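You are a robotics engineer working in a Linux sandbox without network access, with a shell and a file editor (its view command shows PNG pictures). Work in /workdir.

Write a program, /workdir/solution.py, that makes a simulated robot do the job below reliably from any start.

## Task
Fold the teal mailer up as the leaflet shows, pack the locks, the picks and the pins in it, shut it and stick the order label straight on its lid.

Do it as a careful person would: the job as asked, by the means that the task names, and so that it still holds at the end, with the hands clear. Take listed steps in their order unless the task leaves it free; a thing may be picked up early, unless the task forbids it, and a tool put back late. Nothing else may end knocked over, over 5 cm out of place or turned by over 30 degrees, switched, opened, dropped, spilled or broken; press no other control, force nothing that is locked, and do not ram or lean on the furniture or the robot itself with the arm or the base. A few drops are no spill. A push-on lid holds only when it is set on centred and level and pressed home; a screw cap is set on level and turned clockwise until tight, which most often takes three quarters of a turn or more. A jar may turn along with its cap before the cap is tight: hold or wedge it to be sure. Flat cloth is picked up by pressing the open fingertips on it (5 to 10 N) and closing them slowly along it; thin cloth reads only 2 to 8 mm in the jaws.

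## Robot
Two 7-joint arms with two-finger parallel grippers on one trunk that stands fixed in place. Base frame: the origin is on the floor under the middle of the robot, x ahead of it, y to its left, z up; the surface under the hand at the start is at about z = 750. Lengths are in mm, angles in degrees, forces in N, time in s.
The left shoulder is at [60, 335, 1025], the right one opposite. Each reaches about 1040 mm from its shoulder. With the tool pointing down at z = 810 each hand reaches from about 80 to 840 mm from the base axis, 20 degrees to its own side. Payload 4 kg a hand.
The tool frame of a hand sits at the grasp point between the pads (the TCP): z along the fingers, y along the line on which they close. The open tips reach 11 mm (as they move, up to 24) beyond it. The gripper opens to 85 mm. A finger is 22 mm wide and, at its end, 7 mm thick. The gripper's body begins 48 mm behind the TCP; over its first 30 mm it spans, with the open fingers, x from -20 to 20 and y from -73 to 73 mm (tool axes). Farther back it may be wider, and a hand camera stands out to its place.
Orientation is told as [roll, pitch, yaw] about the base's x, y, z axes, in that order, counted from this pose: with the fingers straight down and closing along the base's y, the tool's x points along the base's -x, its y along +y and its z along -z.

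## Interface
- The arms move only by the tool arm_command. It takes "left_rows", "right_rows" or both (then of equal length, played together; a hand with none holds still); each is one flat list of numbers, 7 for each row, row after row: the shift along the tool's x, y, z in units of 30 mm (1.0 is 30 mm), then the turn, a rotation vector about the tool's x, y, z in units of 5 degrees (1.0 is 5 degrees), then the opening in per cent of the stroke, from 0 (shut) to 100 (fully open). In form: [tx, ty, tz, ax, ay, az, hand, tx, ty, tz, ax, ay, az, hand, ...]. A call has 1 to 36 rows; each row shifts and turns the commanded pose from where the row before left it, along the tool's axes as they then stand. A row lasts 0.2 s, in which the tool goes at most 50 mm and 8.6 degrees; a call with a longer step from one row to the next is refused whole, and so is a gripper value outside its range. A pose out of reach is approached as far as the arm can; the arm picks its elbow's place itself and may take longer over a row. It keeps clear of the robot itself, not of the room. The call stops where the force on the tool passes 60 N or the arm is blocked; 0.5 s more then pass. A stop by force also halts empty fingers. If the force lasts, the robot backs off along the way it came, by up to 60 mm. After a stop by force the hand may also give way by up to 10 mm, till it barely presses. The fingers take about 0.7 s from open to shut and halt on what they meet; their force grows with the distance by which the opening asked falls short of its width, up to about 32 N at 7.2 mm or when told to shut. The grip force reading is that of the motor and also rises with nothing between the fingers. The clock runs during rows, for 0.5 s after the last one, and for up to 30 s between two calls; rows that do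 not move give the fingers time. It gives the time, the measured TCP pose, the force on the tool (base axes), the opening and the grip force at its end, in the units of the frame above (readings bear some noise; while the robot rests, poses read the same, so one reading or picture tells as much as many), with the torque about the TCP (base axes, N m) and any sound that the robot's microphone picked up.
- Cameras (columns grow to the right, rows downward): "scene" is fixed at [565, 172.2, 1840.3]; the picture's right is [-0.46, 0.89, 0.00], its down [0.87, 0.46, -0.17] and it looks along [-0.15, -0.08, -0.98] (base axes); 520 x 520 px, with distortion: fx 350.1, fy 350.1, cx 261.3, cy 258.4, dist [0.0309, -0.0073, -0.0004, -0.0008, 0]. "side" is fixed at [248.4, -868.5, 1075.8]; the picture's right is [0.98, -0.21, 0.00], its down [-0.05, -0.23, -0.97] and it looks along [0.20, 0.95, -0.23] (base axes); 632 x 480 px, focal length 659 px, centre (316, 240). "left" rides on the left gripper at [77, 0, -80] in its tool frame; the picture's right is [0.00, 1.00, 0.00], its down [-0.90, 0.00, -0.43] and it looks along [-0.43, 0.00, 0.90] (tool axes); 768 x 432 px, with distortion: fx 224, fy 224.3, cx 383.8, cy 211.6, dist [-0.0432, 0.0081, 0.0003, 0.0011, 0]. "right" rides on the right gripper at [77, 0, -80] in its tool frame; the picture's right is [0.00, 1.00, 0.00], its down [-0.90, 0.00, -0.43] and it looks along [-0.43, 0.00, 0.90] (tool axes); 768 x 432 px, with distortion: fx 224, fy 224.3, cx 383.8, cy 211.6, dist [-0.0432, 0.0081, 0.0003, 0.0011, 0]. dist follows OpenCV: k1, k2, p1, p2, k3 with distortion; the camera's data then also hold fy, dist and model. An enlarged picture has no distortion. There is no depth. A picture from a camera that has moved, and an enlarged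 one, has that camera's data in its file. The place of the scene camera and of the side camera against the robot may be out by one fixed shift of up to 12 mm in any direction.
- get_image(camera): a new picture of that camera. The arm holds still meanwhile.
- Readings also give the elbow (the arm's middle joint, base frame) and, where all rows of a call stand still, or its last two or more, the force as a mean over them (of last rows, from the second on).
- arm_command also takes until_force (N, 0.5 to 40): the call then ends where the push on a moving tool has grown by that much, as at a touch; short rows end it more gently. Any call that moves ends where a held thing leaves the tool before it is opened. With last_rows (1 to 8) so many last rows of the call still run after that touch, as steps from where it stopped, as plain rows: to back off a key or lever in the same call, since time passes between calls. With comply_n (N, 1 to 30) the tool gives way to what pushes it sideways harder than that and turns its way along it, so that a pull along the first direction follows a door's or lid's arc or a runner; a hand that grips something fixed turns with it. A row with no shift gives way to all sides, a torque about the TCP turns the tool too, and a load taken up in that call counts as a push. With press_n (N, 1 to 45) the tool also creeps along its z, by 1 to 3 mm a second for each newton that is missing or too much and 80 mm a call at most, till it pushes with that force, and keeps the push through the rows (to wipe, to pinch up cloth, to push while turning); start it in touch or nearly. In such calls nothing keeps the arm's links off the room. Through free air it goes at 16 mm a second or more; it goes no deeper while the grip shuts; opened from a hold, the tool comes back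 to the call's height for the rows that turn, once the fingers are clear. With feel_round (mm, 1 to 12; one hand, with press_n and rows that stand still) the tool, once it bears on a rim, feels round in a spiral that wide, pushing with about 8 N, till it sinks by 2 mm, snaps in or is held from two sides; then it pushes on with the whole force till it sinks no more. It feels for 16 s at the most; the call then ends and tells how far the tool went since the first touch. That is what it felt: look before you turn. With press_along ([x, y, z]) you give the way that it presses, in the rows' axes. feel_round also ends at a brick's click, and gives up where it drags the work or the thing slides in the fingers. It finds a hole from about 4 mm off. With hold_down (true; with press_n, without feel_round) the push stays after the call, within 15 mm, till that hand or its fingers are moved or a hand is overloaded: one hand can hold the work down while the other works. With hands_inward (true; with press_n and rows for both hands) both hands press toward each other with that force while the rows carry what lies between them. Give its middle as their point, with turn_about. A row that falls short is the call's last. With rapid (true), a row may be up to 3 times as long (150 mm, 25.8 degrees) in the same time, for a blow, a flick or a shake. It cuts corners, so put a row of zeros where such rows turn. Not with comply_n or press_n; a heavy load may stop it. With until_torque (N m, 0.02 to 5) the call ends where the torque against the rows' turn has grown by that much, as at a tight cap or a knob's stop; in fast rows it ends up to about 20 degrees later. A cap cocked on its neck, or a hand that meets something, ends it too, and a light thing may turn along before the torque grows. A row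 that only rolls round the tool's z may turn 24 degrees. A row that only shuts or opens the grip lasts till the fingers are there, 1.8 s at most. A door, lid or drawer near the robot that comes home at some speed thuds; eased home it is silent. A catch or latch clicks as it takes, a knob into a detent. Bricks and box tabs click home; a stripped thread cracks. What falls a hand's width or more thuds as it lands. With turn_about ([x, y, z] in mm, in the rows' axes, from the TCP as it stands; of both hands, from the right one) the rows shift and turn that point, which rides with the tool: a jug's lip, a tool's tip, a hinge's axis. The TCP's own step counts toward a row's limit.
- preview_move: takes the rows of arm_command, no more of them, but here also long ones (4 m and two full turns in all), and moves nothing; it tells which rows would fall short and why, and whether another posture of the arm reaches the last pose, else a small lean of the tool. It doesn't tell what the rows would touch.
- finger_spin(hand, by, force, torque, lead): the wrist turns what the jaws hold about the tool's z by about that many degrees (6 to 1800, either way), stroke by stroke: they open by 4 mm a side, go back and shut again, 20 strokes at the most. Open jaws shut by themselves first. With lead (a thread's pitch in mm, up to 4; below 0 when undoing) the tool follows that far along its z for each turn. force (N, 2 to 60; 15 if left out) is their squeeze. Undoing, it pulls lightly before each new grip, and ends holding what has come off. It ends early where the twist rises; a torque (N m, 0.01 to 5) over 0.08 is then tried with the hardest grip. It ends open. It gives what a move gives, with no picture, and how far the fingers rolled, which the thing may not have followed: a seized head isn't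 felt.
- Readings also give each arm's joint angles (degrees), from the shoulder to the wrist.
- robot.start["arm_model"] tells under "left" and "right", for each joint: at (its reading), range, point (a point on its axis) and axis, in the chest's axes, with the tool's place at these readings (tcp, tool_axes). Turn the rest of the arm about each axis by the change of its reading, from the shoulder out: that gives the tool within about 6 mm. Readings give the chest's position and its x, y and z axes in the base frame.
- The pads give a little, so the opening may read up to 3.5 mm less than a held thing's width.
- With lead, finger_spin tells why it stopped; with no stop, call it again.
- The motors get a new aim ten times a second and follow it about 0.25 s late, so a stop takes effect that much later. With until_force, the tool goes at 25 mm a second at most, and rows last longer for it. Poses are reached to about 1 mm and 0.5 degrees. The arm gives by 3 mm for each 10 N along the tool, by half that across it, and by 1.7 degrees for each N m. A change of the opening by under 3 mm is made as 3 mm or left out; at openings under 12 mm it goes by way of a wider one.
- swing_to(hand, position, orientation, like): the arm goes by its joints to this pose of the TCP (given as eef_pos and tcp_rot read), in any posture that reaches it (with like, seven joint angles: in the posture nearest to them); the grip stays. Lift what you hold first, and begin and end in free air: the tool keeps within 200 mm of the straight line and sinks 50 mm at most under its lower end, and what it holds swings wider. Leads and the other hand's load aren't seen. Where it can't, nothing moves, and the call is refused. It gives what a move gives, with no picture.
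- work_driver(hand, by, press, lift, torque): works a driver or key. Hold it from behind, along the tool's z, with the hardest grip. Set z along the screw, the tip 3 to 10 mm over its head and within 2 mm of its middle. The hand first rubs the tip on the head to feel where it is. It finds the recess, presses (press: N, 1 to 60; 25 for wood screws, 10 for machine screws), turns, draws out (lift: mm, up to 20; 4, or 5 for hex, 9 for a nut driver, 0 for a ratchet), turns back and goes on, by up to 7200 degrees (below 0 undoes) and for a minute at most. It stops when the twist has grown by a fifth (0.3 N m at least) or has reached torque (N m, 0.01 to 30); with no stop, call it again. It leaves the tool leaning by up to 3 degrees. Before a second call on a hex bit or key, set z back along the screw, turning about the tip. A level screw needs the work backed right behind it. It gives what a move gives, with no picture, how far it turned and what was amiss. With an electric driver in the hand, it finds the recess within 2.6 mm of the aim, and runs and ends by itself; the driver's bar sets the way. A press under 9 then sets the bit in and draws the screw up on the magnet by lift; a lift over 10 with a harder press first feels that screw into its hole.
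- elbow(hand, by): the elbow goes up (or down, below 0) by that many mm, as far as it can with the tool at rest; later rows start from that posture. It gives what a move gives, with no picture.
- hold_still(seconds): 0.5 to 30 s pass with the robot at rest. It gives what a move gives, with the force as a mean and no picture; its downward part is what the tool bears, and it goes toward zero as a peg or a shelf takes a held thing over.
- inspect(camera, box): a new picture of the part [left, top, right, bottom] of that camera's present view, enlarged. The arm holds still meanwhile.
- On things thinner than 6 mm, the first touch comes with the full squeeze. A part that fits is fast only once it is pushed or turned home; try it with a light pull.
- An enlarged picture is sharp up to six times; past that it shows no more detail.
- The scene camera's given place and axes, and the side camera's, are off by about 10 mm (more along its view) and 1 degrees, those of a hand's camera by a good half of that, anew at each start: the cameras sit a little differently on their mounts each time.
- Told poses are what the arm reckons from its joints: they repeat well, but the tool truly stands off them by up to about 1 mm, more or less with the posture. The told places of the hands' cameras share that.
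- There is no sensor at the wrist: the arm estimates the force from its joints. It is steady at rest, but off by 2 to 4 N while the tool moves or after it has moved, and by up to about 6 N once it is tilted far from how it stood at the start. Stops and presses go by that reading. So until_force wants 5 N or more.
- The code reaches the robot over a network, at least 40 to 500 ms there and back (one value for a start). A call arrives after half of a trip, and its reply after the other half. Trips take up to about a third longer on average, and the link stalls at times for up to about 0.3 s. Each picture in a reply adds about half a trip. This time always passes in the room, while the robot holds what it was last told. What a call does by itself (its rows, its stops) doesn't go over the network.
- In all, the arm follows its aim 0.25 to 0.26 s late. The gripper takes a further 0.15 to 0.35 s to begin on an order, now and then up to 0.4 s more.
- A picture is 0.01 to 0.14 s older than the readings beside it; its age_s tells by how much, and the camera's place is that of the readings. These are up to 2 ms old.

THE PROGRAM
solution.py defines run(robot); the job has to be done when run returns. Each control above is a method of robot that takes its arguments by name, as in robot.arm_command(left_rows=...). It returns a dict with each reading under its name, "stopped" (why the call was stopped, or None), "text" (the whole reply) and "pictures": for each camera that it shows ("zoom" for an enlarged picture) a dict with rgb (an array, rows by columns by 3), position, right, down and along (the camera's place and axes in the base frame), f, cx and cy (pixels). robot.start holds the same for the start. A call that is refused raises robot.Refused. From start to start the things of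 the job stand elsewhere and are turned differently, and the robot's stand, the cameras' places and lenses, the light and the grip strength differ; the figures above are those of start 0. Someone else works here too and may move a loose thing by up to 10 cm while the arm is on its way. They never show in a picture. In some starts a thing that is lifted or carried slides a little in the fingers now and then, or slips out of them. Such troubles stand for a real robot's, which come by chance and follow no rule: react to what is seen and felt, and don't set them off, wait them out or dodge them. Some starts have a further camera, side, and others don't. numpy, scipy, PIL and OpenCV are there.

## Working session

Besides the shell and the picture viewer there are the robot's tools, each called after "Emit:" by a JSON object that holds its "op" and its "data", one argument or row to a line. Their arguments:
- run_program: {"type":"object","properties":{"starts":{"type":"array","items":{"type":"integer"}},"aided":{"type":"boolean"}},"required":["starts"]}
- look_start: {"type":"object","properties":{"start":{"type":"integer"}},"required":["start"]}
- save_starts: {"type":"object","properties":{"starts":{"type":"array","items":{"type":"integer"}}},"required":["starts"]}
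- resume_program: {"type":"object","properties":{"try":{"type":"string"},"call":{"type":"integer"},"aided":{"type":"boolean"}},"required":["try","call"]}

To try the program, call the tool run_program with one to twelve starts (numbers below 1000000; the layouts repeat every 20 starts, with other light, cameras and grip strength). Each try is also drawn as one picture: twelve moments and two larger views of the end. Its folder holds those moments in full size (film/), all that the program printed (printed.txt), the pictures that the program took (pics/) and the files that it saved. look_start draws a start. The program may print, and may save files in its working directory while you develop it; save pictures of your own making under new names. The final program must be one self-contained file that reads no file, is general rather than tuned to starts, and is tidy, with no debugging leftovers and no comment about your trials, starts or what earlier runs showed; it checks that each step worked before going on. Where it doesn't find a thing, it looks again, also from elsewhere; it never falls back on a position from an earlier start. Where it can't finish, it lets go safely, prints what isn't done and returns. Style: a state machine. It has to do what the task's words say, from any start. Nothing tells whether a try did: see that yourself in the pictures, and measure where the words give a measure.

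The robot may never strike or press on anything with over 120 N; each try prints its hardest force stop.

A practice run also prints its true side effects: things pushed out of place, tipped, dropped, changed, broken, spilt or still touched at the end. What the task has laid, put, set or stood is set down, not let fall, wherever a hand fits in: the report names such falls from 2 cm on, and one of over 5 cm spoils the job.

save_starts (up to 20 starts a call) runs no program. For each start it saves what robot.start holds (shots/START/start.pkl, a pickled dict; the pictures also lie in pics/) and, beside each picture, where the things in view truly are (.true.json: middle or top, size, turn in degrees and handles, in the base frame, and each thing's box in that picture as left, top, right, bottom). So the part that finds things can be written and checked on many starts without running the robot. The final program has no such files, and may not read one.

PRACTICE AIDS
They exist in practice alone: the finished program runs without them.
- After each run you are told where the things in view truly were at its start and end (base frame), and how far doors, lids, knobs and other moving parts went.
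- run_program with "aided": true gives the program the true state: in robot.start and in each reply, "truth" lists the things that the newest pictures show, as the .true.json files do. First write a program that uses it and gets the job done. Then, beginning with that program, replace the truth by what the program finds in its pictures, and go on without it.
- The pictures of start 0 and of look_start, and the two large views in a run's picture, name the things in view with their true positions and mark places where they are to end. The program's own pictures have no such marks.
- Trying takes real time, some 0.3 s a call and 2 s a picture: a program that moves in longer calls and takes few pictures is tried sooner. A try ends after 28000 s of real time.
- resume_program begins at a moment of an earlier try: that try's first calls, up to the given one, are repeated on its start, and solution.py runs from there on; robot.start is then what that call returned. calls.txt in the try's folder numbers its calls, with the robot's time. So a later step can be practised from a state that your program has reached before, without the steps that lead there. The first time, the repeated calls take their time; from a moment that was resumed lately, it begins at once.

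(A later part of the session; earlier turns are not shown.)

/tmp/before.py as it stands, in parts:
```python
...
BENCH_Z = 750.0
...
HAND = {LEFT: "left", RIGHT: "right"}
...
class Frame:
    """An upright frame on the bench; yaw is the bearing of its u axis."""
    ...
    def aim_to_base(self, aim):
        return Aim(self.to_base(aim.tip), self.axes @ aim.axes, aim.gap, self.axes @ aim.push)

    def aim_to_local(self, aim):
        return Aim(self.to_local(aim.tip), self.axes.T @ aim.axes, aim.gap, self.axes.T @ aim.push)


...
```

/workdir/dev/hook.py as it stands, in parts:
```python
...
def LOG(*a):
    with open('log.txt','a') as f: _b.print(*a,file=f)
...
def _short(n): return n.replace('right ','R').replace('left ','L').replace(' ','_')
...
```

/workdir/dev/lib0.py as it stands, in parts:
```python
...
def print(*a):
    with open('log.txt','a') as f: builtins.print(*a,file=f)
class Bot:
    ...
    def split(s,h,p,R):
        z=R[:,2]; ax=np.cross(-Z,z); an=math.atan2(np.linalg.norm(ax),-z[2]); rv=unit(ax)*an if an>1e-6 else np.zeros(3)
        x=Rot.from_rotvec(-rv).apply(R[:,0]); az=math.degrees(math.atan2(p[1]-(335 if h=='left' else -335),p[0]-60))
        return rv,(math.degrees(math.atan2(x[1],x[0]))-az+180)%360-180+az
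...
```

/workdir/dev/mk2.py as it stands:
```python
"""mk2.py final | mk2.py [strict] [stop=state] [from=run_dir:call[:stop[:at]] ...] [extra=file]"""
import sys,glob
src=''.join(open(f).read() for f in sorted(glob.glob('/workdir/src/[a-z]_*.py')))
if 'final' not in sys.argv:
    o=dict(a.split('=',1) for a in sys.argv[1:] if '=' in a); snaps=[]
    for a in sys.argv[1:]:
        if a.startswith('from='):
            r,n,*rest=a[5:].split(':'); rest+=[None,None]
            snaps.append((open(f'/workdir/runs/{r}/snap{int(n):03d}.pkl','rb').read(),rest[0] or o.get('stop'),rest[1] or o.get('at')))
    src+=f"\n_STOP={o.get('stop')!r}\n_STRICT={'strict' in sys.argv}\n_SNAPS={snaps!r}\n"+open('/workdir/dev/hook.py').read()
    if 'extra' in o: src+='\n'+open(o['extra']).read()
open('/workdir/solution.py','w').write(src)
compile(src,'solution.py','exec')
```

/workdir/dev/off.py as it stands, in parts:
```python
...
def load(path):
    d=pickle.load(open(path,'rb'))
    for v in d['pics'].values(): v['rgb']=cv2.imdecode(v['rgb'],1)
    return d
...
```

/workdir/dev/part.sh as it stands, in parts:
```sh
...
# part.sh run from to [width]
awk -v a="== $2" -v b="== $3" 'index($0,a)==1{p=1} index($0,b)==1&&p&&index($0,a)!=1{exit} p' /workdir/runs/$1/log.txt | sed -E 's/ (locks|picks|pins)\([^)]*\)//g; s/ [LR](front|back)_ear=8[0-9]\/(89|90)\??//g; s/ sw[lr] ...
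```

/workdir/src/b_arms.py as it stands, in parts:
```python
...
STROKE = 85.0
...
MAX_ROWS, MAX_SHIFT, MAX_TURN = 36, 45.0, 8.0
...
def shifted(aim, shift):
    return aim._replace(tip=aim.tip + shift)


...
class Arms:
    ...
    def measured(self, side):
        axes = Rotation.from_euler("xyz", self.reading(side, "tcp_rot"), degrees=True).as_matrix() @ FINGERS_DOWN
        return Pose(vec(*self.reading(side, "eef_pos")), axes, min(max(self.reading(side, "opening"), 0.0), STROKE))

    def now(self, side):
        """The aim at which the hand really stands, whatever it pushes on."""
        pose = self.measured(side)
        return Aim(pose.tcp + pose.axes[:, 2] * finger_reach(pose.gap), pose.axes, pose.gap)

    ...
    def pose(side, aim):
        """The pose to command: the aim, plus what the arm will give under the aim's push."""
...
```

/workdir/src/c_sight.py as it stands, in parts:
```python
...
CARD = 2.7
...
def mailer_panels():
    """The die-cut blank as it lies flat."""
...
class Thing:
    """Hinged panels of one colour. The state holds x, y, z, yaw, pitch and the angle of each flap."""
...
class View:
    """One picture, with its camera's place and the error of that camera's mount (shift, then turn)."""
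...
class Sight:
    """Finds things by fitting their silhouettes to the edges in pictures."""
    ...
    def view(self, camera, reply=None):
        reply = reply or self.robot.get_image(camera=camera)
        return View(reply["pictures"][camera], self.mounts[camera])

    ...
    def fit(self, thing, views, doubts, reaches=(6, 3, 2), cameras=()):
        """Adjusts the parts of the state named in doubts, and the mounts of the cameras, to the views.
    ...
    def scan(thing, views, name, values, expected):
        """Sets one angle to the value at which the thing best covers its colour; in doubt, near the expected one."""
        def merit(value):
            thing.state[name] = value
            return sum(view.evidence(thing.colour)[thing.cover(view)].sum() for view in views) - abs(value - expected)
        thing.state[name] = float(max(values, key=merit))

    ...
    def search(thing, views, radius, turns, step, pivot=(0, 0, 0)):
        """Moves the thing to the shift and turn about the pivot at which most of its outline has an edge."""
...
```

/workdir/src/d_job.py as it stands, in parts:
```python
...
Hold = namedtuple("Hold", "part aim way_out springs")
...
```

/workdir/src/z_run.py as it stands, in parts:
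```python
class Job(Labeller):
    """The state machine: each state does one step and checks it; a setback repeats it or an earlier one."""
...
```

```bash
cd /workdir && for r in runs/08[0349]_start*; do [ -f $r/log.txt ] || continue; awk -v r=$(basename $r) '/^== roll the right/{p=1;printf "%s R ",r} /^== roll the left/{printf "\n%s L ",r} /^== (pack|make)/{if(p)print ""; p=0} p&&/iron_side r?l?\[-?[89][0-9] .* F\(/{s=$0; sub(/^#[0-9]+ iron_side /,"",s); printf "%s ; ",s} p&&/iron_side wait/{s=$0; sub(/.*\| /,"",s); printf "%s ; ",s} p&&/roll_side [lr]\[-?[789][0-9] /{s=$0; sub(/.*\] /,"",s); printf "%s",s} p&&/SETBACK/{printf " SETBACK "}' $r/log.txt; done | sed -E 's/ sw[lr]=-?[0-9]+//g; s/ [LR](front|back)_ear=[0-9]+//g; s/ (locks|picks|pins)\([^)]*\)//g; s/_start/_/' | grep ' R ' | cut -c1-170
```

```text
080_102 R r[84 -11 56] F(0 0 32) | Rinner=19 Rtop=92 front=86 ; op18.4/6N | Rinner=89 Router=89 Rtop=79
080_105 R r[85 -13 57] F(1 0 33) | Rinner=15 Rtop=95 front=88 ; F(-1 1 7) op18.2/9N | Rinner=88 Router=89 Rtop=80
080_107 R r[84 -13 55] F(-6 -2 30) | Rinner=21 Rtop=98 ; op18.0/12N | Rinner=92 Router=90 Rtop=77 box(1,-3,1;-1) front=86 lid=-37
080_109 R r[86 -10 56] F(0 0 29) | Rinner=13 Rtop=94 !head pan, tilt: [13.4, 68.2] ;  !head pan, tilt: [13.4, 68.2] ; op17.2/5N | Rinner=92 Router=89 Rtop=78 box(3,-1,2;0
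080_110 R r[84 -12 56] F(-5 2 30) | Rinner=20 Router=87 Rtop=95 front=85 ; op16.0/4N | Rinner=96 Router=89 Rtop=75
080_111 R r[87 -12 60] F(0 1 38) | Rinner=42 Rtop=66 ; Rinner=39 ; F(-0 1 7) op24.4/19N | Rinner=112 Router=90 Rtop=46 box(5,-1,1;0) front=71 lid=-42 SETBACK 080_start111
080_112 R r[83 -12 55] F(-4 -0 26) | Rtop=98 front=86 ; op19.5/9N | Rinner=85 Router=89 Rtop=82
080_113 R r[87 -12 57] F(-0 -1 31) | Rinner=3 Router=84 Rtop=96 front=86 ; | Rinner=100 Router=89 Rtop=73 box(0,3,1;-1)
080_114 R r[85 -12 55] F(-2 1 26) | Rtop=98 front=86 ; op17.6/7N | Rinner=90 Router=89 Rtop=79
080_116 R r[82 -11 57] F(-5 1 30) | Rinner=21 Router=87 Rtop=91 front=86 ; op17.7/5N | Rinner=92 Router=89 Rtop=77
080_119 R r[84 -11 56] F(0 -4 33) | Rinner=20 Router=87 Rtop=95 front=85 ; op15.6/4N | Rinner=98 Router=89 Rtop=74 box(0,-2,1;0)
083_0 R r[85 -11 57] F(-2 -2 30) | Rinner=16 Rtop=89 ; op16.4/6N | Rinner=94 Router=89 Rtop=76
083_1 R r[83 -12 57] F(-1 4 26) | Rtop=86 ; Rtop=89 ; op16.1/3N | Rinner=98 Router=89 Rtop=74 box(1,-2,1;0)
083_10 R r[83 -12 57] F(-2 1 27) | Rtop=90 ; op17.2/5N | Rinner=93 Router=89 Rtop=77
083_111 R r[85 -13 58] F(-4 1 31) | Rinner=30 Rtop=82 box(2,-1,1;-1) ; Rtop=87 ; op16.4/4N | Rinner=97 Router=90 Rtop=74 SETBACK 083_start111 R r[86 -13 57] F(2 1 27) | R
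083_115 R r[89 -12 56] F(6 0 30) | Router=94 Rtop=54 lid=-33 ; Rtop=58 ; | Rinner=117 Router=90 Rtop=60 lid=-30 SETBACK 083_start115 R r[83 -13 57] F(-3 1 25) | Rinner=54
083_17 R r[89 -12 56] F(4 0 31) | Router=94 Rtop=57 lid=-31 ; op15.7/1N | Rinner=103 Router=89 Rtop=71 box(1,-4,4;0) tilt2 lid=-28 SETBACK 083_start17 R r[86 -12 57] F(1 
083_18 R r[84 -12 56] F(-2 1 26) | Rinner=22 Rtop=94 lid=-38 ; op16.7/8N | Rinner=95 Router=89 Rtop=76
083_2 R r[85 -12 57] F(-4 -1 33) | Rtop=89 ; Rinner=20 ; F(-4 -3 5) op15.9/6N | Rinner=96 Router=89 Rtop=75
083_206 R r[85 -11 58] F(2 -1 40) | Rtop=81 ; | Rinner=102 Router=90 Rtop=70 SETBACK 083_start206 R r[84 -13 57] F(-3 -1 25) | Rinner=34 Rtop=85 ; | Rinner=100 Router=89 
083_7 R r[82 -13 56] F(-3 -1 29) | Rinner=36 Rtop=90 ; | Rinner=100 Router=89 Rtop=73 box(-2,-3,1;0)
083_8 R r[85 -11 59] F(1 -2 32) | Rinner=37 Router=87 Rtop=73 ; Rinner=34 Rtop=77 ; | Rinner=110 Router=90 Rtop=63 box(0,-3,1;0) SETBACK 083_start8 R r[82 -10 55] F(-5 -1
083_9 R r[82 -11 56] F(-1 -2 29) | Rinner=32 Rtop=90 ; op16.5/4N | Rinner=96 Router=89 Rtop=75
084_11 R r[83 -11 57] F(-1 -1 35) | Router=90 Rtop=86 ; Rtop=89 ; op15.9/4N | Rinner=97 Router=89 Rtop=74 box(1,-1,2;0) tilt1
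084_118 R r[83 -11 57] F(0 -0 34) | Router=88 Rtop=94 ; ; op19.9/11N | Rinner=82 Router=89 Rtop=84 box(2,-2,1;1)
084_12 R r[82 -14 56] F(-1 -3 27) | Rtop=90 ; F(4 1 5) op17.2/10N | Rinner=93 Router=90 Rtop=76
084_13 R r[84 -13 58] F(2 -0 32) | Rinner=30 Rtop=86 box(0,-2,1;0) ; Rtop=89 ; op16.8/4N | Rinner=95 Router=89 Rtop=76
084_14 R r[83 -11 56] F(-1 -1 26) | Rinner=26 Router=88 Rtop=90 ; op16.4/6N | Rinner=94 Router=89 Rtop=76
084_15 R r[85 -12 57] F(-3 -1 29) | Rinner=17 Rtop=91 ; Router=86 ; | Rinner=99 Router=89 Rtop=73 box(0,-1,1;0)
084_16 R r[82 -11 57] F(-2 0 30) | Router=88 Rtop=89 ; op16.4/4N | Rinner=96 Router=89 Rtop=75 box(1,-3,2;1) tilt1 lid=-33
084_19 R r[81 -10 55] F(-4 1 23) | Rinner=39 Rtop=91 ; box(1,-2,1;0) ; op16.1/6N | Rinner=97 Router=90 Rtop=74
084_3 R r[82 -10 57] F(-1 2 31) | Router=88 Rtop=90 ; | Rinner=102 Router=89 Rtop=72 box(1,-2,2;0)
084_4 R r[84 -12 59] F(1 -2 31) | Rinner=41 Router=88 Rtop=71 box(1,-2,1;0) front=83 ; Rinner=36 Rtop=74 ; op18.1/9N | Rinner=108 Router=89 Rtop=59 SETBACK 084_start4 R r
084_5 R r[82 -13 57] F(2 -1 28) | Rinner=36 Rtop=83 front=84 ; | Rinner=110 Router=90 Rtop=68
084_6 R r[84 -13 57] F(2 -3 36) | Rtop=90 ; Rtop=93 ; op17.3/4N | Rinner=94 Router=89 Rtop=77
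089_1000 R r[82 -12 57] F(-3 -2 29) | Router=89 Rtop=87 lid=-36 ; Rtop=91 ; op16.4/7N | Rinner=96 Router=89 Rtop=75 box(1,-1,1;0)
089_1001 R r[83 -13 57] F(1 2 30) | Router=87 Rtop=87 ; F(-5 3 1) op16.4/3N | Rinner=95 Router=89 Rtop=76 box(0,-2,1;0)
089_1002 R r[83 -12 57] F(-1 -1 28) | Rinner=19 Rtop=90 ; ; op16.5/5N | Rinner=96 Router=90 Rtop=74 box(1,-3,1;0)
089_1004 R r[84 -13 57] F(-0 -1 31) | Rtop=90 ; Rtop=92 ; op16.7/5N | Rinner=94 Router=89 Rtop=76
089_1008 R r[82 -12 56] F(-1 -2 28) | Rtop=90 ; op17.3/6N | Rinner=94 Router=90 Rtop=76
089_1012 R r[83 -13 57] F(-1 -2 26) | Rtop=90 ; op16.8/6N | Rinner=96 Router=90 Rtop=75
089_1013 R r[84 -12 57] F(0 1 29) | Rinner=25 Router=87 Rtop=91 ; | Rinner=104 Router=89 Rtop=71 box(-1,-2,1;1)
089_1014 R r[84 -11 58] F(-2 2 30) | Rinner=15 Router=86 Rtop=90 ; F(-7 -1 -1) op16.5/4N | Rinner=95 Router=89 Rtop=76
```

```bash
cd /workdir && cat > dev/x_refit.py <<'E'
# resume a try of the final build with a snapshot of another try on the same start
_run0=Job.run
def _refit(self):
    st=self.robot.start; old=self.box.frame
    x=self.robot.truth['teal mailer']
    self.box.frame=Frame(x['centre'][0],x['centre'][1],BENCH_Z,x['yaw'])
    views=[self.sight.view(c,st) for c in st['pictures'] if c in HAND.values()]
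    bent={f:4 for f in list(self.box.panels)[1:] if abs(self.box.state[f])>3 and f not in self.locked}
    self.sight.fit(self.box,views,{"x":5,"y":5,"yaw":3,**bent},(8,4,2))
    new=self.box.frame
    for side in HAND:
        if side in self.holds:
            h=self.holds[side]; mv=lambda a:new.aim_to_base(old.aim_to_local(a))
            aim=mv(h.aim); now=self.arms.now(side); d=now.tip-aim.tip; d[2]=0
            LOG('hold off by',d)
            self.holds[side]=Hold(h.part,shifted(aim,d),[shifted(mv(w),d) for w in h.way_out],h.springs)
            self.arms.poses[side]=self.arms.pose(side,self.holds[side].aim)
        else: self.arms.poses[side]=self.arms.measured(side)._replace(gap=STROKE)
    LOG('truth',{_short(k):v['now'] for k,v in self.robot.truth.items() if 'now' in v})
    _run0(self)
Job.run=_refit
_mv=Job.move
def _move(self,routes,step=MAX_SHIFT):
    if step in(3,9) and _sys._getframe(1).f_code.co_name in('iron_side','roll_side'):
        for side,route in routes.items():
            for aim in route: _mv(self,{side:[aim]},step)
    else: _mv(self,routes,step)
Job.move=_move
E
python3 dev/mk2.py strict "from=089_start1004:162:roll the left side" extra=dev/x_refit.py && echo ok
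```

```text
ok
```

Emit:
{"op": "resume_program", "data": {
  "try": "088_start1004",
  "call": 162,
  "aided": true
}}

```text
start 1004: the program ran to its end; ended at 492 s after 33 calls; force stops 0; side effects: none; picture: runs/090_start1004/film.png
truly, at the start (base frame, mm): teal mailer middle [489.0, 36.0, 751.0], turned -99.0 degrees; locks middle [543.0, 450.0, 767.0], turned -12.0 degrees; teal mailer inside top [493.0, 35.0, 753.0], turned -99.0 degrees; picks middle [507.0, 315.0, 767.0], turned -10.0 degrees; pins middle [525.0, 383.0, 767.0], turned -19.0 degrees; order label middle [478.0, -306.0, 825.0], turned -90.0 degrees; goods board middle [525.0, 383.0, 754.0], turned -15.0 degrees; teal mailer right outer wall middle [471.0, -79.0, 751.0], turned to -0.0 degrees (shut 90.0, open 0.0); teal mailer right wall top middle [467.0, -109.0, 751.0], turned to -0.0 degrees (shut 90.0, open 0.0); teal mailer right inner wall middle [462.0, -139.0, 751.0], turned to -0.0 degrees (shut 90.0, open 0.0); teal mailer right front ear middle [396.0, -58.0, 751.0], turned to -0.0 degrees (shut 90.0, open 0.0); teal mailer right back ear middle [549.0, -82.0, 751.0], turned to 0.0 degrees (shut 90.0, open 0.0); teal mailer front wall middle [412.0, 48.0, 751.0], turned to 0.0 degrees (shut 90.0, open 0.0); label cassette middle [720.0, 370.0, 774.0], turned -90.0 degrees; teal mailer left inner wall middle [517.0, 211.0, 751.0], turned to -0.0 degrees (shut 90.0, open 0.0); teal mailer back wall middle [568.0, 24.0, 751.0], turned to -0.0 degrees (shut 90.0, open 0.0)
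truly, at the end (base frame, mm): teal mailer middle [419.0, 14.0, 751.0], turned -90.0 degrees; locks middle [543.0, 450.0, 767.0], turned -12.0 degrees; teal mailer inside top [423.0, 14.0, 753.0], turned -90.0 degrees; picks middle [507.0, 315.0, 767.0], turned -10.0 degrees; pins middle [525.0, 383.0, 767.0], turned -19.0 degrees; order label middle [478.0, -306.0, 825.0], turned -90.0 degrees; teal mailer left inner wall middle [419.0, 158.0, 817.0], turned to 26.7 degrees (shut 90.0, open 0.0); teal mailer right inner wall middle [419.0, -93.0, 807.0], turned to 70.0 degrees (shut 90.0, open 0.0); teal mailer right wall top middle [419.0, -116.0, 791.0], turned to 40.0 degrees (shut 90.0, open 0.0); teal mailer left wall top middle [419.0, 146.0, 790.0], turned to 0.4 degrees (shut 90.0, open 0.0); teal mailer right front ear middle [386.0, -72.0, 780.0], turned to 87.2 degrees (shut 90.0, open 0.0); teal mailer right outer wall middle [419.0, -95.0, 770.0], turned to 41.3 degrees (shut 90.0, open 0.0); teal mailer left front ear middle [386.0, 100.0, 780.0], turned to 86.6 degrees (shut 90.0, open 0.0); teal mailer left outer wall middle [419.0, 123.0, 770.0], turned to 41.4 degrees (shut 90.0, open 0.0); teal mailer right back ear middle [461.0, -74.0, 785.0], turned to 82.4 degrees (shut 90.0, open 0.0); teal mailer left back ear middle [462.0, 99.0, 785.0], turned to 88.2 degrees (shut 90.0, open 0.0)
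truly, parts that move: teal mailer right outer wall turns from 90 (shut) to 0 (open) degrees: -0 at the start, -0 to 91.2 on the way, 41.3 at the end; teal mailer right wall top turns from 90 (shut) to 0 (open) degrees: -0 at the start, -0 to 76.8 on the way, 40 at the end; teal mailer right inner wall turns from 90 (shut) to 0 (open) degrees: -0 at the start, -7.7 to 122.6 on the way, 70 at the end; teal mailer right front ear turns from 90 (shut) to 0 (open) degrees: -0 at the start, -57.7 to 151.6 on the way, 87.2 at the end; teal mailer right back ear turns from 90 (shut) to 0 (open) degrees: 0 at the start, -1.2 to 155.9 on the way, 82.4 at the end; teal mailer front wall turns from 90 (shut) to 0 (open) degrees: 0 at the start, 0 to 154.6 on the way, 82.3 at the end; teal mailer left inner wall turns from 90 (shut) to 0 (open) degrees: -0 at the start, -0 to 78.7 on the way, 26.7 at the end; teal mailer back wall turns from 90 (shut) to 0 (open) degrees: -0 at the start, -0 to 137.6 on the way, 74.7 at the end
```

```bash
cd /workdir; cut -c1-200 runs/090_start1004/log.txt
```

```text
  SEEN mailer 0.84 0.5s err(0.8,-0.1;-0.2) Ltop=18/0 Linner=14/27 Rtop=17/28 Rinner=13/0
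hold off by [8.9 2.3 0. ]
truth {'Lwing': 0.4, 'lid': -28.3, 'Rinner': 0.1, 'Lback_ear': 88.3, 'tuck_flap': -0.0, 'back': 77.5, 'Rtop': 28.3, 'Linner': 26.7, 'Ltop': 0.4, 'Louter': 42.0}
== roll the right side #162 t=429 try 0 real=878
#163 iron_side r[190 -13 55] | Rinner=0 Rtop=28 back=77 box(1,-1,2;0) lid=-27
#164 _move r[97 -12 68] | Router=81 Rtop=37
#165 _move r[89 -13 68] | Router=88
#166 _move r[84 -13 64] | Rback_ear=93 Rfront_ear=90 Router=90 Rtop=48
#167 _move r[83 -13 62] F(1 2 14) | Rback_ear=96 Rfront_ear=93 Rtop=60
#168 _move r[82 -13 60] F(1 -0 23) | Rfront_ear=97 Rinner=3 Rtop=64
#169 _move r[83 -13 59] F(1 -1 32) | Rback_ear=99 Rfront_ear=94 Rtop=69
#170 _move r[84 -13 59] F(0 -1 34) | Rfront_ear=90 Rtop=73
#171 iron_side wait | Rback_ear=103 Rtop=77
#172 _move r[149 -12 120] | Router=51 Rtop=41 box(0,-3,2;0)
#173 roll_side r[195 -12 110] | 
#174 _move r[185 -12 61] | Rback_ear=90 Rfront_ear=87
#175 _move r[130 -12 59] | Router=66
#176 _move r[100 -12 57] | Router=89 Rtop=50
#177 _move r[72 -12 56] | Rback_ear=101 Rfront_ear=96 Rinner=8 Rtop=68
#178 _move r[70 -13 47] | Rfront_ear=91 Rinner=28 Rtop=71
#179 _move r[70 -12 38] | Rback_ear=98 Rinner=58 Rtop=64
#180 _move r[71 -12 28] op39.2/1N | Rback_ear=95 Rinner=77 Rtop=60
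#181 _move r[73 -11 15] op32.8/2N | Rback_ear=92 Rinner=94 Rtop=57
#182 _move r[78 -12 13] op25.9/7N | Rback_ear=89 Rinner=107 Rtop=52 box(2,-4,2;0)
#183 _move r[82 -12 14] op19.6/14N | Rinner=115
#184 _move r[86 -12 14] op12.1/15N | Rinner=123
#185 _move r[87 -12 6] F(2 2 15) op10.4/11N | Rtop=56
#186 _move r[84 -12 6] | Rinner=116 Rtop=45 box(2,-5,4;0) tilt3
#187 _move r[86 -12 64] | Rback_ear=85 Rfront_ear=87 Rinner=78 Router=36 box(3,-15,2;1) lid=-12
#188 _move r[84 -12 61] F(-1 -1 41) | Rinner=82 Rtop=40
#189 _move r[86 -12 89] | Rback_ear=82 Rinner=70 Router=41
#190 let_go l[-147 117 86] | box(5,4,1;1)
#191 observe swr=11 elbow | 
#192 observe l[-166 -40 152] r[165 -37 149] | 
#193 observe l[-164 -43 150] | 
  SEEN mailer 0.48 0.9s err(6.5,4.1;0.1) front=89/82? back=91/75? lid=-41/-12? Louter=46/41 Ltop=14/0 Linner=9/27 Rback_ear=91/82 Router=30/41 Rtop=96/40 Rinner=91/70
SETBACK the right wall did not lock
time 490.9 real=990
```

```bash
cd /workdir && cat > dev/offfit.py <<'E'
"""offfit.py SNAPRUN:call PICRUN pic1 pic2 ... : fit the box to saved pictures of a final-build try"""
import sys,json,pickle,glob
from PIL import Image
src=''.join(open(f).read() for f in sorted(glob.glob('/workdir/src/[a-z]_*.py'))); exec(src)
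r,n=sys.argv[1].split(':'); snap=pickle.load(open(f'runs/{r}/snap{int(n):03d}.pkl','rb'))
sight=Sight(None)
for k,v in snap['mounts'].items(): sight.mounts[k][:]=v
box=Thing("mailer","teal",mailer_panels(),CARD); box.state.update(snap['things']['mailer'])
for group in sys.argv[3:]:
    views=[]
    for p in group.split(','):
        pic=json.load(open(f'runs/{sys.argv[2]}/pics/{p}.json')); pic['rgb']=np.array(Image.open(f'runs/{sys.argv[2]}/pics/{p}.png').convert('RGB'))
        views.append(View(pic,sight.mounts[p.split('_')[1]]))
    best=None; before=dict(box.state)
    for radius in (0,20):
        box.state.update(before)
        if radius: sight.search(box,views,radius,np.arange(-8,9,4),3)
        for f in ('right outer','back','lid'): sight.scan(box,views,f,np.arange(-60 if f=='lid' else 0,100,5),box.state[f])
        bent={f:6 for f in list(box.panels)[1:] if abs(box.state[f])>3}
        s=sight.fit(box,views,{"x":5,"y":5,"yaw":3,**bent},(8,4,2))
        if best is None or s>best[0]: best=(s,dict(box.state))
    box.state.update(best[1]); st=box.state
    print(group,f"{best[0]:.2f}",*[f"{k}={st[k]:.1f}" for k in('x','y','yaw','front','back','lid','right outer')])
E
python3 dev/offfit.py 089_start1004:162 088_start1004 161_left 177_left 186_right 202_right 221_left,222_right 228_left,229_right 258_left,259_right 264_left,266_right 295_left,296_right; python3 dev/mk2.py "from=089_start1004:162:roll the left side" extra=dev/x_refit.py; sed -n 125,150p runs/088_start1004/calls.txt | awk '{printf "%s:%s:%s  ", $1,$2,substr($4,1,4)} END{print ""}'
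```

```text
161_left 0.57 x=421.5 y=21.4 yaw=-91.9 front=86.9 back=63.4 lid=-30.9 right outer=16.9
177_left 0.74 x=422.0 y=20.4 yaw=-91.9 front=85.5 back=65.2 lid=-33.0 right outer=0.0
186_right 0.96 x=421.9 y=19.5 yaw=-91.1 front=83.5 back=85.2 lid=-36.2 right outer=0.0
202_right 0.73 x=415.8 y=18.5 yaw=-90.6 front=83.0 back=76.5 lid=-26.3 right outer=52.7
221_left,222_right 0.74 x=418.6 y=14.9 yaw=-90.2 front=83.8 back=62.6 lid=-23.0 right outer=60.2
228_left,229_right 0.75 x=418.6 y=15.0 yaw=-90.2 front=83.8 back=62.9 lid=-23.6 right outer=61.5
258_left,259_right 0.79 x=412.8 y=15.4 yaw=-89.9 front=88.5 back=66.5 lid=-24.3 right outer=63.9
264_left,266_right 0.76 x=412.3 y=15.8 yaw=-90.0 front=88.6 back=66.1 lid=-24.0 right outer=63.8
295_left,296_right 0.78 x=407.8 y=15.7 yaw=-89.8 front=87.8 back=66.3 lid=-23.2 right outer=64.0
125:339.7:get_  126:342.9:arm_  127:344.9:arm_  128:346.3:arm_  129:350.6:arm_  130:352.6:arm_  131:355.2:arm_  132:356.8:arm_  133:360.4:arm_  134:361.4:arm_  135:362.6:arm_  136:364.8:arm_  137:367.6:arm_  138:369.6:arm_  139:374.0:arm_  140:374.3:get_  141:377.7:arm_  142:378.9:arm_  143:382.3:arm_  144:383.8:arm_  145:385.6:arm_  146:388.4:arm_  147:395.2:arm_  148:395.6:get_  149:398.6:arm_  150:400.7:arm_  
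```

Emit:
{"op": "resume_program", "data": {
  "try": "088_start1004",
  "call": 162,
  "aided": true
}}

```text
start 1004: the program ran to its end; ended at 682 s after 127 calls; force stops 0; side effects: none; picture: runs/091_start1004/film.png
truly, at the start (base frame, mm): teal mailer middle [489.0, 36.0, 751.0], turned -99.0 degrees; locks middle [543.0, 450.0, 767.0], turned -12.0 degrees; teal mailer inside top [493.0, 35.0, 753.0], turned -99.0 degrees; picks middle [507.0, 315.0, 767.0], turned -10.0 degrees; pins middle [525.0, 383.0, 767.0], turned -19.0 degrees; order label middle [478.0, -306.0, 825.0], turned -90.0 degrees; goods board middle [525.0, 383.0, 754.0], turned -15.0 degrees; teal mailer right outer wall middle [471.0, -79.0, 751.0], turned to -0.0 degrees (shut 90.0, open 0.0); teal mailer right wall top middle [467.0, -109.0, 751.0], turned to -0.0 degrees (shut 90.0, open 0.0); teal mailer right inner wall middle [462.0, -139.0, 751.0], turned to -0.0 degrees (shut 90.0, open 0.0); teal mailer right front ear middle [396.0, -58.0, 751.0], turned to -0.0 degrees (shut 90.0, open 0.0); teal mailer right back ear middle [549.0, -82.0, 751.0], turned to 0.0 degrees (shut 90.0, open 0.0); teal mailer front wall middle [412.0, 48.0, 751.0], turned to 0.0 degrees (shut 90.0, open 0.0); label cassette middle [720.0, 370.0, 774.0], turned -90.0 degrees; teal mailer left inner wall middle [517.0, 211.0, 751.0], turned to -0.0 degrees (shut 90.0, open 0.0); teal mailer back wall middle [568.0, 24.0, 751.0], turned to -0.0 degrees (shut 90.0, open 0.0)
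truly, at the end (base frame, mm): teal mailer middle [408.0, 14.0, 751.0], turned -89.0 degrees; locks middle [543.0, 450.0, 767.0], turned -12.0 degrees; teal mailer inside top [412.0, 14.0, 753.0], turned -89.0 degrees; picks middle [507.0, 315.0, 767.0], turned -10.0 degrees; pins middle [525.0, 383.0, 767.0], turned -19.0 degrees; order label middle [478.0, -306.0, 825.0], turned -90.0 degrees; teal mailer left inner wall middle [407.0, 159.0, 817.0], turned to 26.7 degrees (shut 90.0, open 0.0); teal mailer left wall top middle [407.0, 147.0, 790.0], turned to 0.4 degrees (shut 90.0, open 0.0); teal mailer right wall top middle [409.0, -71.0, 806.0], turned to 93.7 degrees (shut 90.0, open 0.0); teal mailer left lid wing middle [484.0, 112.0, 851.0], turned to -0.5 degrees (shut 90.0, open 0.0); teal mailer right lid wing middle [486.0, -82.0, 851.0], turned to 0.4 degrees (shut 90.0, open 0.0); teal mailer left front ear middle [378.0, 100.0, 778.0], turned to 86.5 degrees (shut 90.0, open 0.0); teal mailer left outer wall middle [407.0, 123.0, 770.0], turned to 40.7 degrees (shut 90.0, open 0.0); teal mailer right front ear middle [379.0, -71.0, 778.0], turned to 89.4 degrees (shut 90.0, open 0.0); teal mailer right outer wall middle [409.0, -74.0, 779.0], turned to 89.5 degrees (shut 90.0, open 0.0); teal mailer right inner wall middle [409.0, -67.0, 779.0], turned to 85.5 degrees (shut 90.0, open 0.0)
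truly, parts that move: teal mailer right outer wall turns from 90 (shut) to 0 (open) degrees: -0 at the start, -0 to 90.8 on the way, 89.5 at the end; teal mailer right wall top turns from 90 (shut) to 0 (open) degrees: -0 at the start, -0 to 94 on the way, 93.7 at the end; teal mailer right inner wall turns from 90 (shut) to 0 (open) degrees: -0 at the start, -0 to 122.5 on the way, 85.5 at the end; teal mailer right front ear turns from 90 (shut) to 0 (open) degrees: -0 at the start, -0 to 94.2 on the way, 89.4 at the end; teal mailer right back ear turns from 90 (shut) to 0 (open) degrees: 0 at the start, 0 to 101 on the way, 89.4 at the end; teal mailer front wall turns from 90 (shut) to 0 (open) degrees: 0 at the start, 0 to 89.7 on the way, 88.6 at the end; teal mailer left inner wall turns from 90 (shut) to 0 (open) degrees: -0 at the start, -0 to 26.7 on the way, 26.7 at the end; teal mailer back wall turns from 90 (shut) to 0 (open) degrees: -0 at the start, -0 to 87 on the way, 85.8 at the end
Setback in 'roll the right side': the right wall did not lock
Setback in 'roll the right side': the right wall did not lock
```

```bash
cd /workdir && awk '/^== roll the right side.*try 1/{p=1} p' runs/091_start1004/log.txt | sed -E 's/ (locks|picks|pins)\([^)]*\)//g; s/ sw[lr]=-?[0-9]+//g; s/ _move / /; s/Ltop=[0-9]+\/0//; s/Linner=[0-9]+\/27//' | grep -v 'elbow | $' | cut -c1-160; grep -B8 -m1 'try 1' runs/091_start1004/log.txt | cut -c1-200
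```

```text
== roll the right side #201 t=499 try 1 real=147
#202 pinch r[57 -57 108] | 
#203 r[46 -53 19] | 
#204 r[45 -54 18] op2.9 | box(-1,-1,2;0)
#205 grip_lid l[-155 150 119] | 
#206 l[-77 121 89] | lid=-25
#207 l[-68 52 114] op2.9 | box(0,-1,5;0) tilt4 front=88 lid=2
#208 l[-68 51 108] F(5 1 7) op2.9 | box(-1,-2,1;0) front=84
#209 l[-69 85 94] F(2 -1 14) op3.2 | back=87 lid=-38
#210 let_go r[58 -58 109] | 
#211 iron_side r[191 -13 53] | 
#212 r[97 -12 55] | Rback_ear=89 Router=87
#213 r[94 -12 61] | Router=54 Rtop=44
#214 r[87 -13 60] | Rinner=74
#215 r[85 -13 59] F(1 1 9) | Rfront_ear=92
#216 r[84 -13 58] F(1 -1 18) | Router=57
#217 r[84 -13 57] F(1 -1 26) | 
#218 r[86 -13 57] F(1 -1 30) | 
#220 r[150 -12 119] | Rinner=70 Router=52
#221 roll_side r[196 -12 110] | 
#222 r[186 -12 60] | Rfront_ear=87
#223 r[131 -12 58] | 
#224 r[102 -12 57] | Router=55
#225 r[73 -12 56] | Router=85
#226 r[72 -12 45] op42.8/0N | 
#227 r[72 -12 35] | Rinner=80 Rtop=48
#228 r[72 -12 26] | Rinner=88 Router=88 Rtop=52
#229 r[75 -12 12] | Rinner=97 Rtop=59
#230 r[81 -12 12] op23.6/0N | Rinner=107
#231 r[84 -12 13] | Rinner=114
#232 r[85 -12 13] op9.2/4N | Rfront_ear=90 Rinner=117 Rtop=62
#233 r[86 -13 3] F(-3 1 10) op9.5/4N | Rinner=111 Rtop=69
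#234 r[86 -12 3] | Rinner=102 Rtop=63
#235 r[86 -13 64] | Rback_ear=86 Rfront_ear=87 Rinner=72 Router=52 Rtop=42 box(1,-7,2;1) lid=-33
#236 r[85 -12 58] F(-0 -2 36) | Rinner=80 Rtop=39
#237 r[86 -12 88] | Rback_ear=84 Rinner=70 back=81
#238 let_go l[-148 109 85] F(5 -3 -3) | box(0,-5,1;0)
#239 observe l[-164 -40 149] r[165 -40 148] | 
  SEEN mailer 0.64 1.0s err(-0.0,-0.8;-0.6) back=71/81?   Rback_ear=89/84 Rtop=90/39 Rinner=90/70
SETBACK the right wall did not lock
#243 free_hands l[-164 -35 149] | 
#244 free_hands r[165 -36 146] | 
#245 observe l[-165 -38 150] r[166 -41 148] | 
  SEEN mailer 0.85 0.9s err(0.5,0.4;-0.3) back=67/81? lid=-25/-33?   Rback_ear=89/84 Rtop=49/39 Rinner=59/70
== roll the right side #247 t=593 try 2 real=332
#248 pinch r[58 -56 108] | back=69
#250 r[46 -53 18] | 
#251 r[46 -54 17] op2.9 | 
#252 grip_lid l[-155 142 124] F(5 -3 -0) | box(1,-2,2;0)
#253 l[-78 113 93] | lid=-27
#254 l[-68 53 114] op2.9 | box(0,-2,6;0) tilt5 front=90 lid=3
#255 l[-68 51 105] op2.9 | box(0,-2,2;0) front=84
#256 l[-70 84 92] F(1 -1 14) op3.2 | back=87 lid=-39
#257 let_go r[59 -57 109] | 
#258 iron_side r[191 -13 53] | 
#259 r[98 -12 54] | Rback_ear=89 Router=86
#260 r[96 -12 61] | 
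#261 r[89 -12 59] | Rfront_ear=90 Router=90 Rtop=46
#262 r[88 -12 58] F(6 0 13) | Rback_ear=93 Rtop=61
#263 r[87 -13 58] F(5 0 20) | Rback_ear=96 Rfront_ear=93 Rtop=70
#264 r[87 -13 57] F(2 -1 29) | Rtop=89
#265 r[87 -12 57] F(2 -2 33) | Rback_ear=91 Rfront_ear=91 Rtop=92
#266 iron_side wait | Rinner=68
#267 r[152 -11 118] | Router=52 Rtop=52
#268 roll_side r[197 -12 109] | 
#269 r[187 -12 59] | Rfront_ear=86 box(-1,-4,2;1)
#270 r[132 -12 57] | 
#271 r[102 -12 55] | 
#272 r[74 -12 54] | Router=83
#273 r[73 -11 44] op42.8/1N | 
#274 r[73 -11 35] | Rinner=74 Rtop=56
#275 r[74 -12 25] | Rinner=86 Router=86
#276 r[76 -11 11] | Rfront_ear=89 Rinner=92 Rtop=65
#277 r[82 -12 11] | Rinner=101 Router=89
#278 r[85 -12 12] op15.7/0N | Rinner=107 Rtop=70
#279 r[85 -12 12] op9.2/5N | Rinner=110
#280 r[85 -12 2] F(-6 2 12) op9.5/6N | Rinner=106 Rtop=74
#281 r[87 -11 2] | 
#282 r[87 -12 62] | 
#283 r[86 -12 57] F(1 -2 36) | Rinner=86 Rtop=94 front=88 !heard: click
#284 r[87 -11 87] | 
#285 let_go l[-148 106 83] | lid=-25
#286 observe l[-165 -40 149] r[167 -40 146] | 
#287 observe r[165 -41 150] | 
  SEEN mailer 0.87 1.0s err(0.4,-0.2;0.5)   Rfront_ear=84/89 Rinner=90/86
== roll the left side #289 t=681 try 0 real=560
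time 680.6 real=560
#192 observe l[-166 -40 152] r[166 -38 150] | 
#193 observe l[-165 -43 150] | 
  SEEN mailer 0.47 1.0s err(2.8,2.9;0.1) front=89/83? back=83/62? lid=-38/-12? Ltop=15/0 Linner=11/27 Rback_ear=91/86 Rtop=90/37 Rinner=90/70
SETBACK the right wall did not lock
#197 free_hands l[-167 -42 150] | 
#198 free_hands r[163 -40 148] | 
#199 observe l[-165 -41 150] r[165 -39 149] | 
  SEEN mailer 0.71 1.0s err(0.5,2.0;-0.0) front=87/83? lid=-17/-12? Ltop=11/0 Linner=7/27 Rtop=47/37 Rinner=56/70
== roll the right side #201 t=499 try 1 real=147
```

```bash
cd /workdir && python3 dev/mk2.py strict "from=089_start1001:156:roll the left side" "from=089_start1000:166:pack the locks" "from=089_start1008:192:pack the locks" extra=dev/x_refit.py && echo ok
```

```text
ok
```

Emit:
{"op": "resume_program", "data": {
  "try": "088_start1001",
  "call": 156,
  "aided": true
}}

```text
start 1001: the program ran to its end; ended at 481 s after 33 calls; force stops 0; side effects: none; picture: runs/092_start1001/film.png
truly, at the start (base frame, mm): teal mailer middle [371.0, -109.0, 751.0], turned -66.0 degrees; locks middle [349.0, 187.0, 767.0], turned 176.0 degrees; teal mailer inside top [375.0, -107.0, 753.0], turned -66.0 degrees; picks middle [366.0, 326.0, 767.0], turned 178.0 degrees; pins middle [358.0, 256.0, 767.0], turned 169.0 degrees; order label middle [390.0, -450.0, 825.0], turned -90.0 degrees; teal mailer right back ear middle [486.0, -175.0, 751.0], turned to 0.0 degrees (shut 90.0, open 0.0); teal mailer right lid wing middle [554.0, -133.0, 751.0], turned to 0.0 degrees (shut 90.0, open 0.0); teal mailer right outer wall middle [419.0, -215.0, 751.0], turned to -0.0 degrees (shut 90.0, open 0.0); teal mailer right wall top middle [431.0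, -243.0, 751.0], turned to -0.0 degrees (shut 90.0, open 0.0); teal mailer right inner wall middle [443.0, -270.0, 751.0], turned to -0.0 degrees (shut 90.0, open 0.0); teal mailer back wall middle [444.0, -76.0, 751.0], turned to -0.0 degrees (shut 90.0, open 0.0); teal mailer lid middle [514.0, -45.0, 751.0], turned to -0.0 degrees (shut 90.0, open 0.0); teal mailer right front ear middle [344.0, -238.0, 751.0], turned to -0.0 degrees (shut 90.0, open 0.0); teal mailer tuck flap middle [582.0, -15.0, 751.0], turned to -0.0 degrees (shut 90.0, open 0.0); goods board middle [358.0, 256.0, 754.0], turned 173.0 degrees
truly, at the end (base frame, mm): teal mailer middle [374.0, -128.0, 751.0], turned -90.0 degrees; locks middle [349.0, 187.0, 767.0], turned 176.0 degrees; teal mailer inside top [378.0, -128.0, 753.0], turned -90.0 degrees; picks middle [366.0, 326.0, 767.0], turned 178.0 degrees; pins middle [358.0, 256.0, 767.0], turned 169.0 degrees; order label middle [390.0, -450.0, 825.0], turned -90.0 degrees; teal mailer left inner wall middle [373.0, 16.0, 817.0], turned to 24.0 degrees (shut 90.0, open 0.0); teal mailer right inner wall middle [375.0, -236.0, 807.0], turned to 68.0 degrees (shut 90.0, open 0.0); teal mailer right wall top middle [375.0, -259.0, 791.0], turned to 41.9 degrees (shut 90.0, open 0.0); teal mailer left wall top middle [373.0, 4.0, 790.0], turned to 3.8 degrees (shut 90.0, open 0.0); teal mailer right front ear middle [342.0, -214.0, 780.0], turned to 87.4 degrees (shut 90.0, open 0.0); teal mailer left front ear middle [341.0, -42.0, 780.0], turned to 86.9 degrees (shut 90.0, open 0.0); teal mailer right outer wall middle [375.0, -238.0, 770.0], turned to 41.0 degrees (shut 90.0, open 0.0); teal mailer left outer wall middle [374.0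, -19.0, 770.0], turned to 40.9 degrees (shut 90.0, open 0.0); teal mailer right back ear middle [418.0, -216.0, 785.0], turned to 82.8 degrees (shut 90.0, open 0.0); teal mailer left back ear middle [417.0, -41.0, 785.0], turned to 84.9 degrees (shut 90.0, open 0.0)
truly, parts that move: teal mailer right back ear turns from 90 (shut) to 0 (open) degrees: 0 at the start, -1.2 to 160 on the way, 82.8 at the end; teal mailer right lid wing turns from 90 (shut) to 0 (open) degrees: 0 at the start, 0 to 0.5 on the way, 0.4 at the end; teal mailer right outer wall turns from 90 (shut) to 0 (open) degrees: -0 at the start, -0 to 91 on the way, 41 at the end; teal mailer right wall top turns from 90 (shut) to 0 (open) degrees: -0 at the start, -0 to 80.1 on the way, 41.9 at the end; teal mailer right inner wall turns from 90 (shut) to 0 (open) degrees: -0 at the start, -8.2 to 120.5 on the way, 68 at the end; teal mailer back wall turns from 90 (shut) to 0 (open) degrees: -0 at the start, -0 to 137.5 on the way, 77 at the end; teal mailer lid turns from 90 (shut) to 0 (open) degrees: -0 at the start, -76.6 to 94.6 on the way, -8.6 at the end; teal mailer right front ear turns from 90 (shut) to 0 (open) degrees: -0 at the start, -57.5 to 152.1 on the way, 87.4 at the end
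```

Emit:
{"op": "resume_program", "data": {
  "try": "088_start1000",
  "call": 166,
  "aided": true
}}

```text
start 1000: the program ran to its end; ended at 442 s after 13 calls; force stops 1, the hardest at 60 N; side effects: order box right side is still touched; order box right inner is still touched; order box left inner is still touched; picture: runs/093_start1000/film.png
truly, at the start (base frame, mm): teal mailer middle [387.0, 94.0, 751.0], turned -90.0 degrees; locks middle [470.0, 456.0, 767.0], turned -99.0 degrees; teal mailer inside top [391.0, 94.0, 753.0], turned -90.0 degrees; picks middle [333.0, 484.0, 767.0], turned -97.0 degrees; pins middle [401.0, 470.0, 767.0], turned -106.0 degrees; order label middle [396.0, -253.0, 825.0], turned -89.0 degrees; teal mailer right outer wall middle [387.0, -22.0, 751.0], turned to -0.0 degrees (shut 90.0, open 0.0); teal mailer right wall top middle [387.0, -53.0, 751.0], turned to -0.0 degrees (shut 90.0, open 0.0); teal mailer right front ear middle [310.0, -13.0, 751.0], turned to -0.0 degrees (shut 90.0, open 0.0); teal mailer right back ear middle [465.0, -13.0, 751.0], turned to 0.0 degrees (shut 90.0, open 0.0); teal mailer right inner wall middle [387.0, -83.0, 751.0], turned to -0.0 degrees (shut 90.0, open 0.0); teal mailer front wall middle [308.0, 94.0, 751.0], turned to 0.0 degrees (shut 90.0, open 0.0); teal mailer back wall middle [466.0, 94.0, 751.0], turned to -0.0 degrees (shut 90.0, open 0.0); goods board middle [401.0, 470.0, 754.0], turned -102.0 degrees; teal mailer right lid wing middle [544.0, -3.0, 751.0], turned to 0.0 degrees (shut 90.0, open 0.0); teal mailer lid middle [544.0, 94.0, 751.0], turned to -0.0 degrees (shut 90.0, open 0.0)
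truly, at the end (base frame, mm): teal mailer middle [378.0, 73.0, 751.0], turned -89.0 degrees; locks middle [470.0, 456.0, 767.0], turned -99.0 degrees; teal mailer inside top [382.0, 73.0, 753.0], turned -89.0 degrees; picks middle [333.0, 484.0, 767.0], turned -97.0 degrees; pins middle [401.0, 470.0, 767.0], turned -106.0 degrees; order label middle [396.0, -253.0, 825.0], turned -89.0 degrees; teal mailer right wall top middle [379.0, -12.0, 806.0], turned to 94.9 degrees (shut 90.0, open 0.0); teal mailer right outer wall middle [379.0, -16.0, 779.0], turned to 89.7 degrees (shut 90.0, open 0.0); teal mailer right inner wall middle [379.0, -9.0, 779.0], turned to 85.6 degrees (shut 90.0, open 0.0); teal mailer left wall top middle [377.0, 167.0, 807.0], turned to 79.8 degrees (shut 90.0, open 0.0); teal mailer right front ear middle [349.0, -13.0, 778.0], turned to 89.5 degrees (shut 90.0, open 0.0); teal mailer left inner wall middle [377.0, 138.0, 804.0], turned to 29.3 degrees (shut 90.0, open 0.0); teal mailer right back ear middle [409.0, -12.0, 778.0], turned to 89.4 degrees (shut 90.0, open 0.0); teal mailer left outer wall middle [377.0, 166.0, 779.0], turned to 79.9 degrees (shut 90.0, open 0.0); teal mailer left front ear middle [347.0, 158.0, 778.0], turned to 88.4 degrees (shut 90.0, open 0.0); teal mailer left back ear middle [407.0, 159.0, 778.0], turned to 88.3 degrees (shut 90.0, open 0.0)
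truly, parts that move: teal mailer right outer wall turns from 90 (shut) to 0 (open) degrees: -0 at the start, -0 to 90.1 on the way, 89.7 at the end; teal mailer right wall top turns from 90 (shut) to 0 (open) degrees: -0 at the start, -1.2 to 95 on the way, 94.9 at the end; teal mailer right front ear turns from 90 (shut) to 0 (open) degrees: -0 at the start, -53 to 151.8 on the way, 89.5 at the end; teal mailer right back ear turns from 90 (shut) to 0 (open) degrees: 0 at the start, -0.5 to 154.4 on the way, 89.4 at the end; teal mailer right inner wall turns from 90 (shut) to 0 (open) degrees: -0 at the start, -0 to 109.8 on the way, 85.6 at the end; teal mailer front wall turns from 90 (shut) to 0 (open) degrees: 0 at the start, 0 to 153.2 on the way, 88.6 at the end; teal mailer back wall turns from 90 (shut) to 0 (open) degrees: -0 at the start, -0 to 134.6 on the way, 87.8 at the end; teal mailer right lid wing turns from 90 (shut) to 0 (open) degrees: 0 at the start, -0.2 to 1.2 on the way, 1.1 at the end
```

Emit:
{"op": "resume_program", "data": {
  "try": "088_start1008",
  "call": 186,
  "aided": true
}}

```text
start 1008: the program ran to its end; ended at 473 s after 12 calls; force stops 1, the hardest at 60 N; side effects: order box right side is still touched; order box right inner is still touched; order box left roll is still touched; order box left inner is still touched; picture: runs/094_start1008/film.png
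truly, at the start (base frame, mm): teal mailer middle [350.0, 48.0, 751.0], turned -76.0 degrees; locks middle [464.0, 429.0, 767.0], turned -106.0 degrees; teal mailer inside top [354.0, 49.0, 753.0], turned -76.0 degrees; picks middle [331.0, 474.0, 767.0], turned -104.0 degrees; pins middle [397.0, 452.0, 767.0], turned -113.0 degrees; order label middle [383.0, -260.0, 825.0], turned -90.0 degrees; teal mailer back wall middle [427.0, 68.0, 751.0], turned to -0.0 degrees (shut 90.0, open 0.0); parcel middle [592.0, 620.0, 785.0], turned -90.0 degrees; teal mailer right outer wall middle [379.0, -64.0, 751.0], turned to -0.0 degrees (shut 90.0, open 0.0); teal mailer front wall middle [274.0, 28.0, 751.0], turned to -0.0 degrees (shut 90.0, open 0.0); teal mailer right back ear middle [452.0, -37.0, 751.0], turned to 0.0 degrees (shut 90.0, open 0.0); teal mailer right wall top middle [386.0, -94.0, 751.0], turned to -0.0 degrees (shut 90.0, open 0.0); teal mailer right front ear middle [301.0, -75.0, 751.0], turned to -0.0 degrees (shut 90.0, open 0.0); teal mailer lid middle [502.0, 87.0, 751.0], turned to -0.0 degrees (shut 90.0, open 0.0); teal mailer left outer wall middle [321.0, 160.0, 751.0], turned to -0.0 degrees (shut 90.0, open 0.0); teal mailer left back ear middle [399.0, 171.0, 751.0], turned to 0.0 degrees (shut 90.0, open 0.0)
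truly, at the end (base frame, mm): teal mailer middle [345.0, 62.0, 751.0], turned -88.0 degrees; locks middle [464.0, 429.0, 767.0], turned -106.0 degrees; teal mailer inside top [348.0, 62.0, 753.0], turned -88.0 degrees; picks middle [331.0, 474.0, 767.0], turned -104.0 degrees; pins middle [397.0, 452.0, 767.0], turned -113.0 degrees; order label middle [383.0, -260.0, 825.0], turned -90.0 degrees; teal mailer right wall top middle [348.0, -23.0, 806.0], turned to 94.8 degrees (shut 90.0, open 0.0); teal mailer right inner wall middle [348.0, -20.0, 779.0], turned to 85.7 degrees (shut 90.0, open 0.0); teal mailer right outer wall middle [348.0, -27.0, 779.0], turned to 89.6 degrees (shut 90.0, open 0.0); teal mailer left wall top middle [341.0, 156.0, 807.0], turned to 81.9 degrees (shut 90.0, open 0.0); teal mailer right front ear middle [318.0, -24.0, 778.0], turned to 89.4 degrees (shut 90.0, open 0.0); teal mailer left inner wall middle [342.0, 126.0, 806.0], turned to 21.6 degrees (shut 90.0, open 0.0); teal mailer right back ear middle [378.0, -22.0, 778.0], turned to 89.4 degrees (shut 90.0, open 0.0); teal mailer left outer wall middle [341.0, 155.0, 779.0], turned to 80.1 degrees (shut 90.0, open 0.0); teal mailer left front ear middle [311.0, 146.0, 778.0], turned to 88.5 degrees (shut 90.0, open 0.0); teal mailer left back ear middle [371.0, 149.0, 778.0], turned to 88.4 degrees (shut 90.0, open 0.0)
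truly, parts that move: teal mailer back wall turns from 90 (shut) to 0 (open) degrees: -0 at the start, -0 to 137 on the way, 87.9 at the end; teal mailer right outer wall turns from 90 (shut) to 0 (open) degrees: -0 at the start, -0 to 90.5 on the way, 89.6 at the end; teal mailer front wall turns from 90 (shut) to 0 (open) degrees: -0 at the start, -0 to 153.8 on the way, 88.6 at the end; teal mailer right back ear turns from 90 (shut) to 0 (open) degrees: 0 at the start, -1.2 to 156 on the way, 89.4 at the end; teal mailer right wall top turns from 90 (shut) to 0 (open) degrees: -0 at the start, -0.3 to 95 on the way, 94.8 at the end; teal mailer right front ear turns from 90 (shut) to 0 (open) degrees: -0 at the start, -54.8 to 151.8 on the way, 89.4 at the end; teal mailer lid turns from 90 (shut) to 0 (open) degrees: -0 at the start, -75.7 to 94.3 on the way, -27.7 at the end; teal mailer left outer wall turns from 90 (shut) to 0 (open) degrees: -0 at the start, -0 to 90.5 on the way, 80.1 at the end
```

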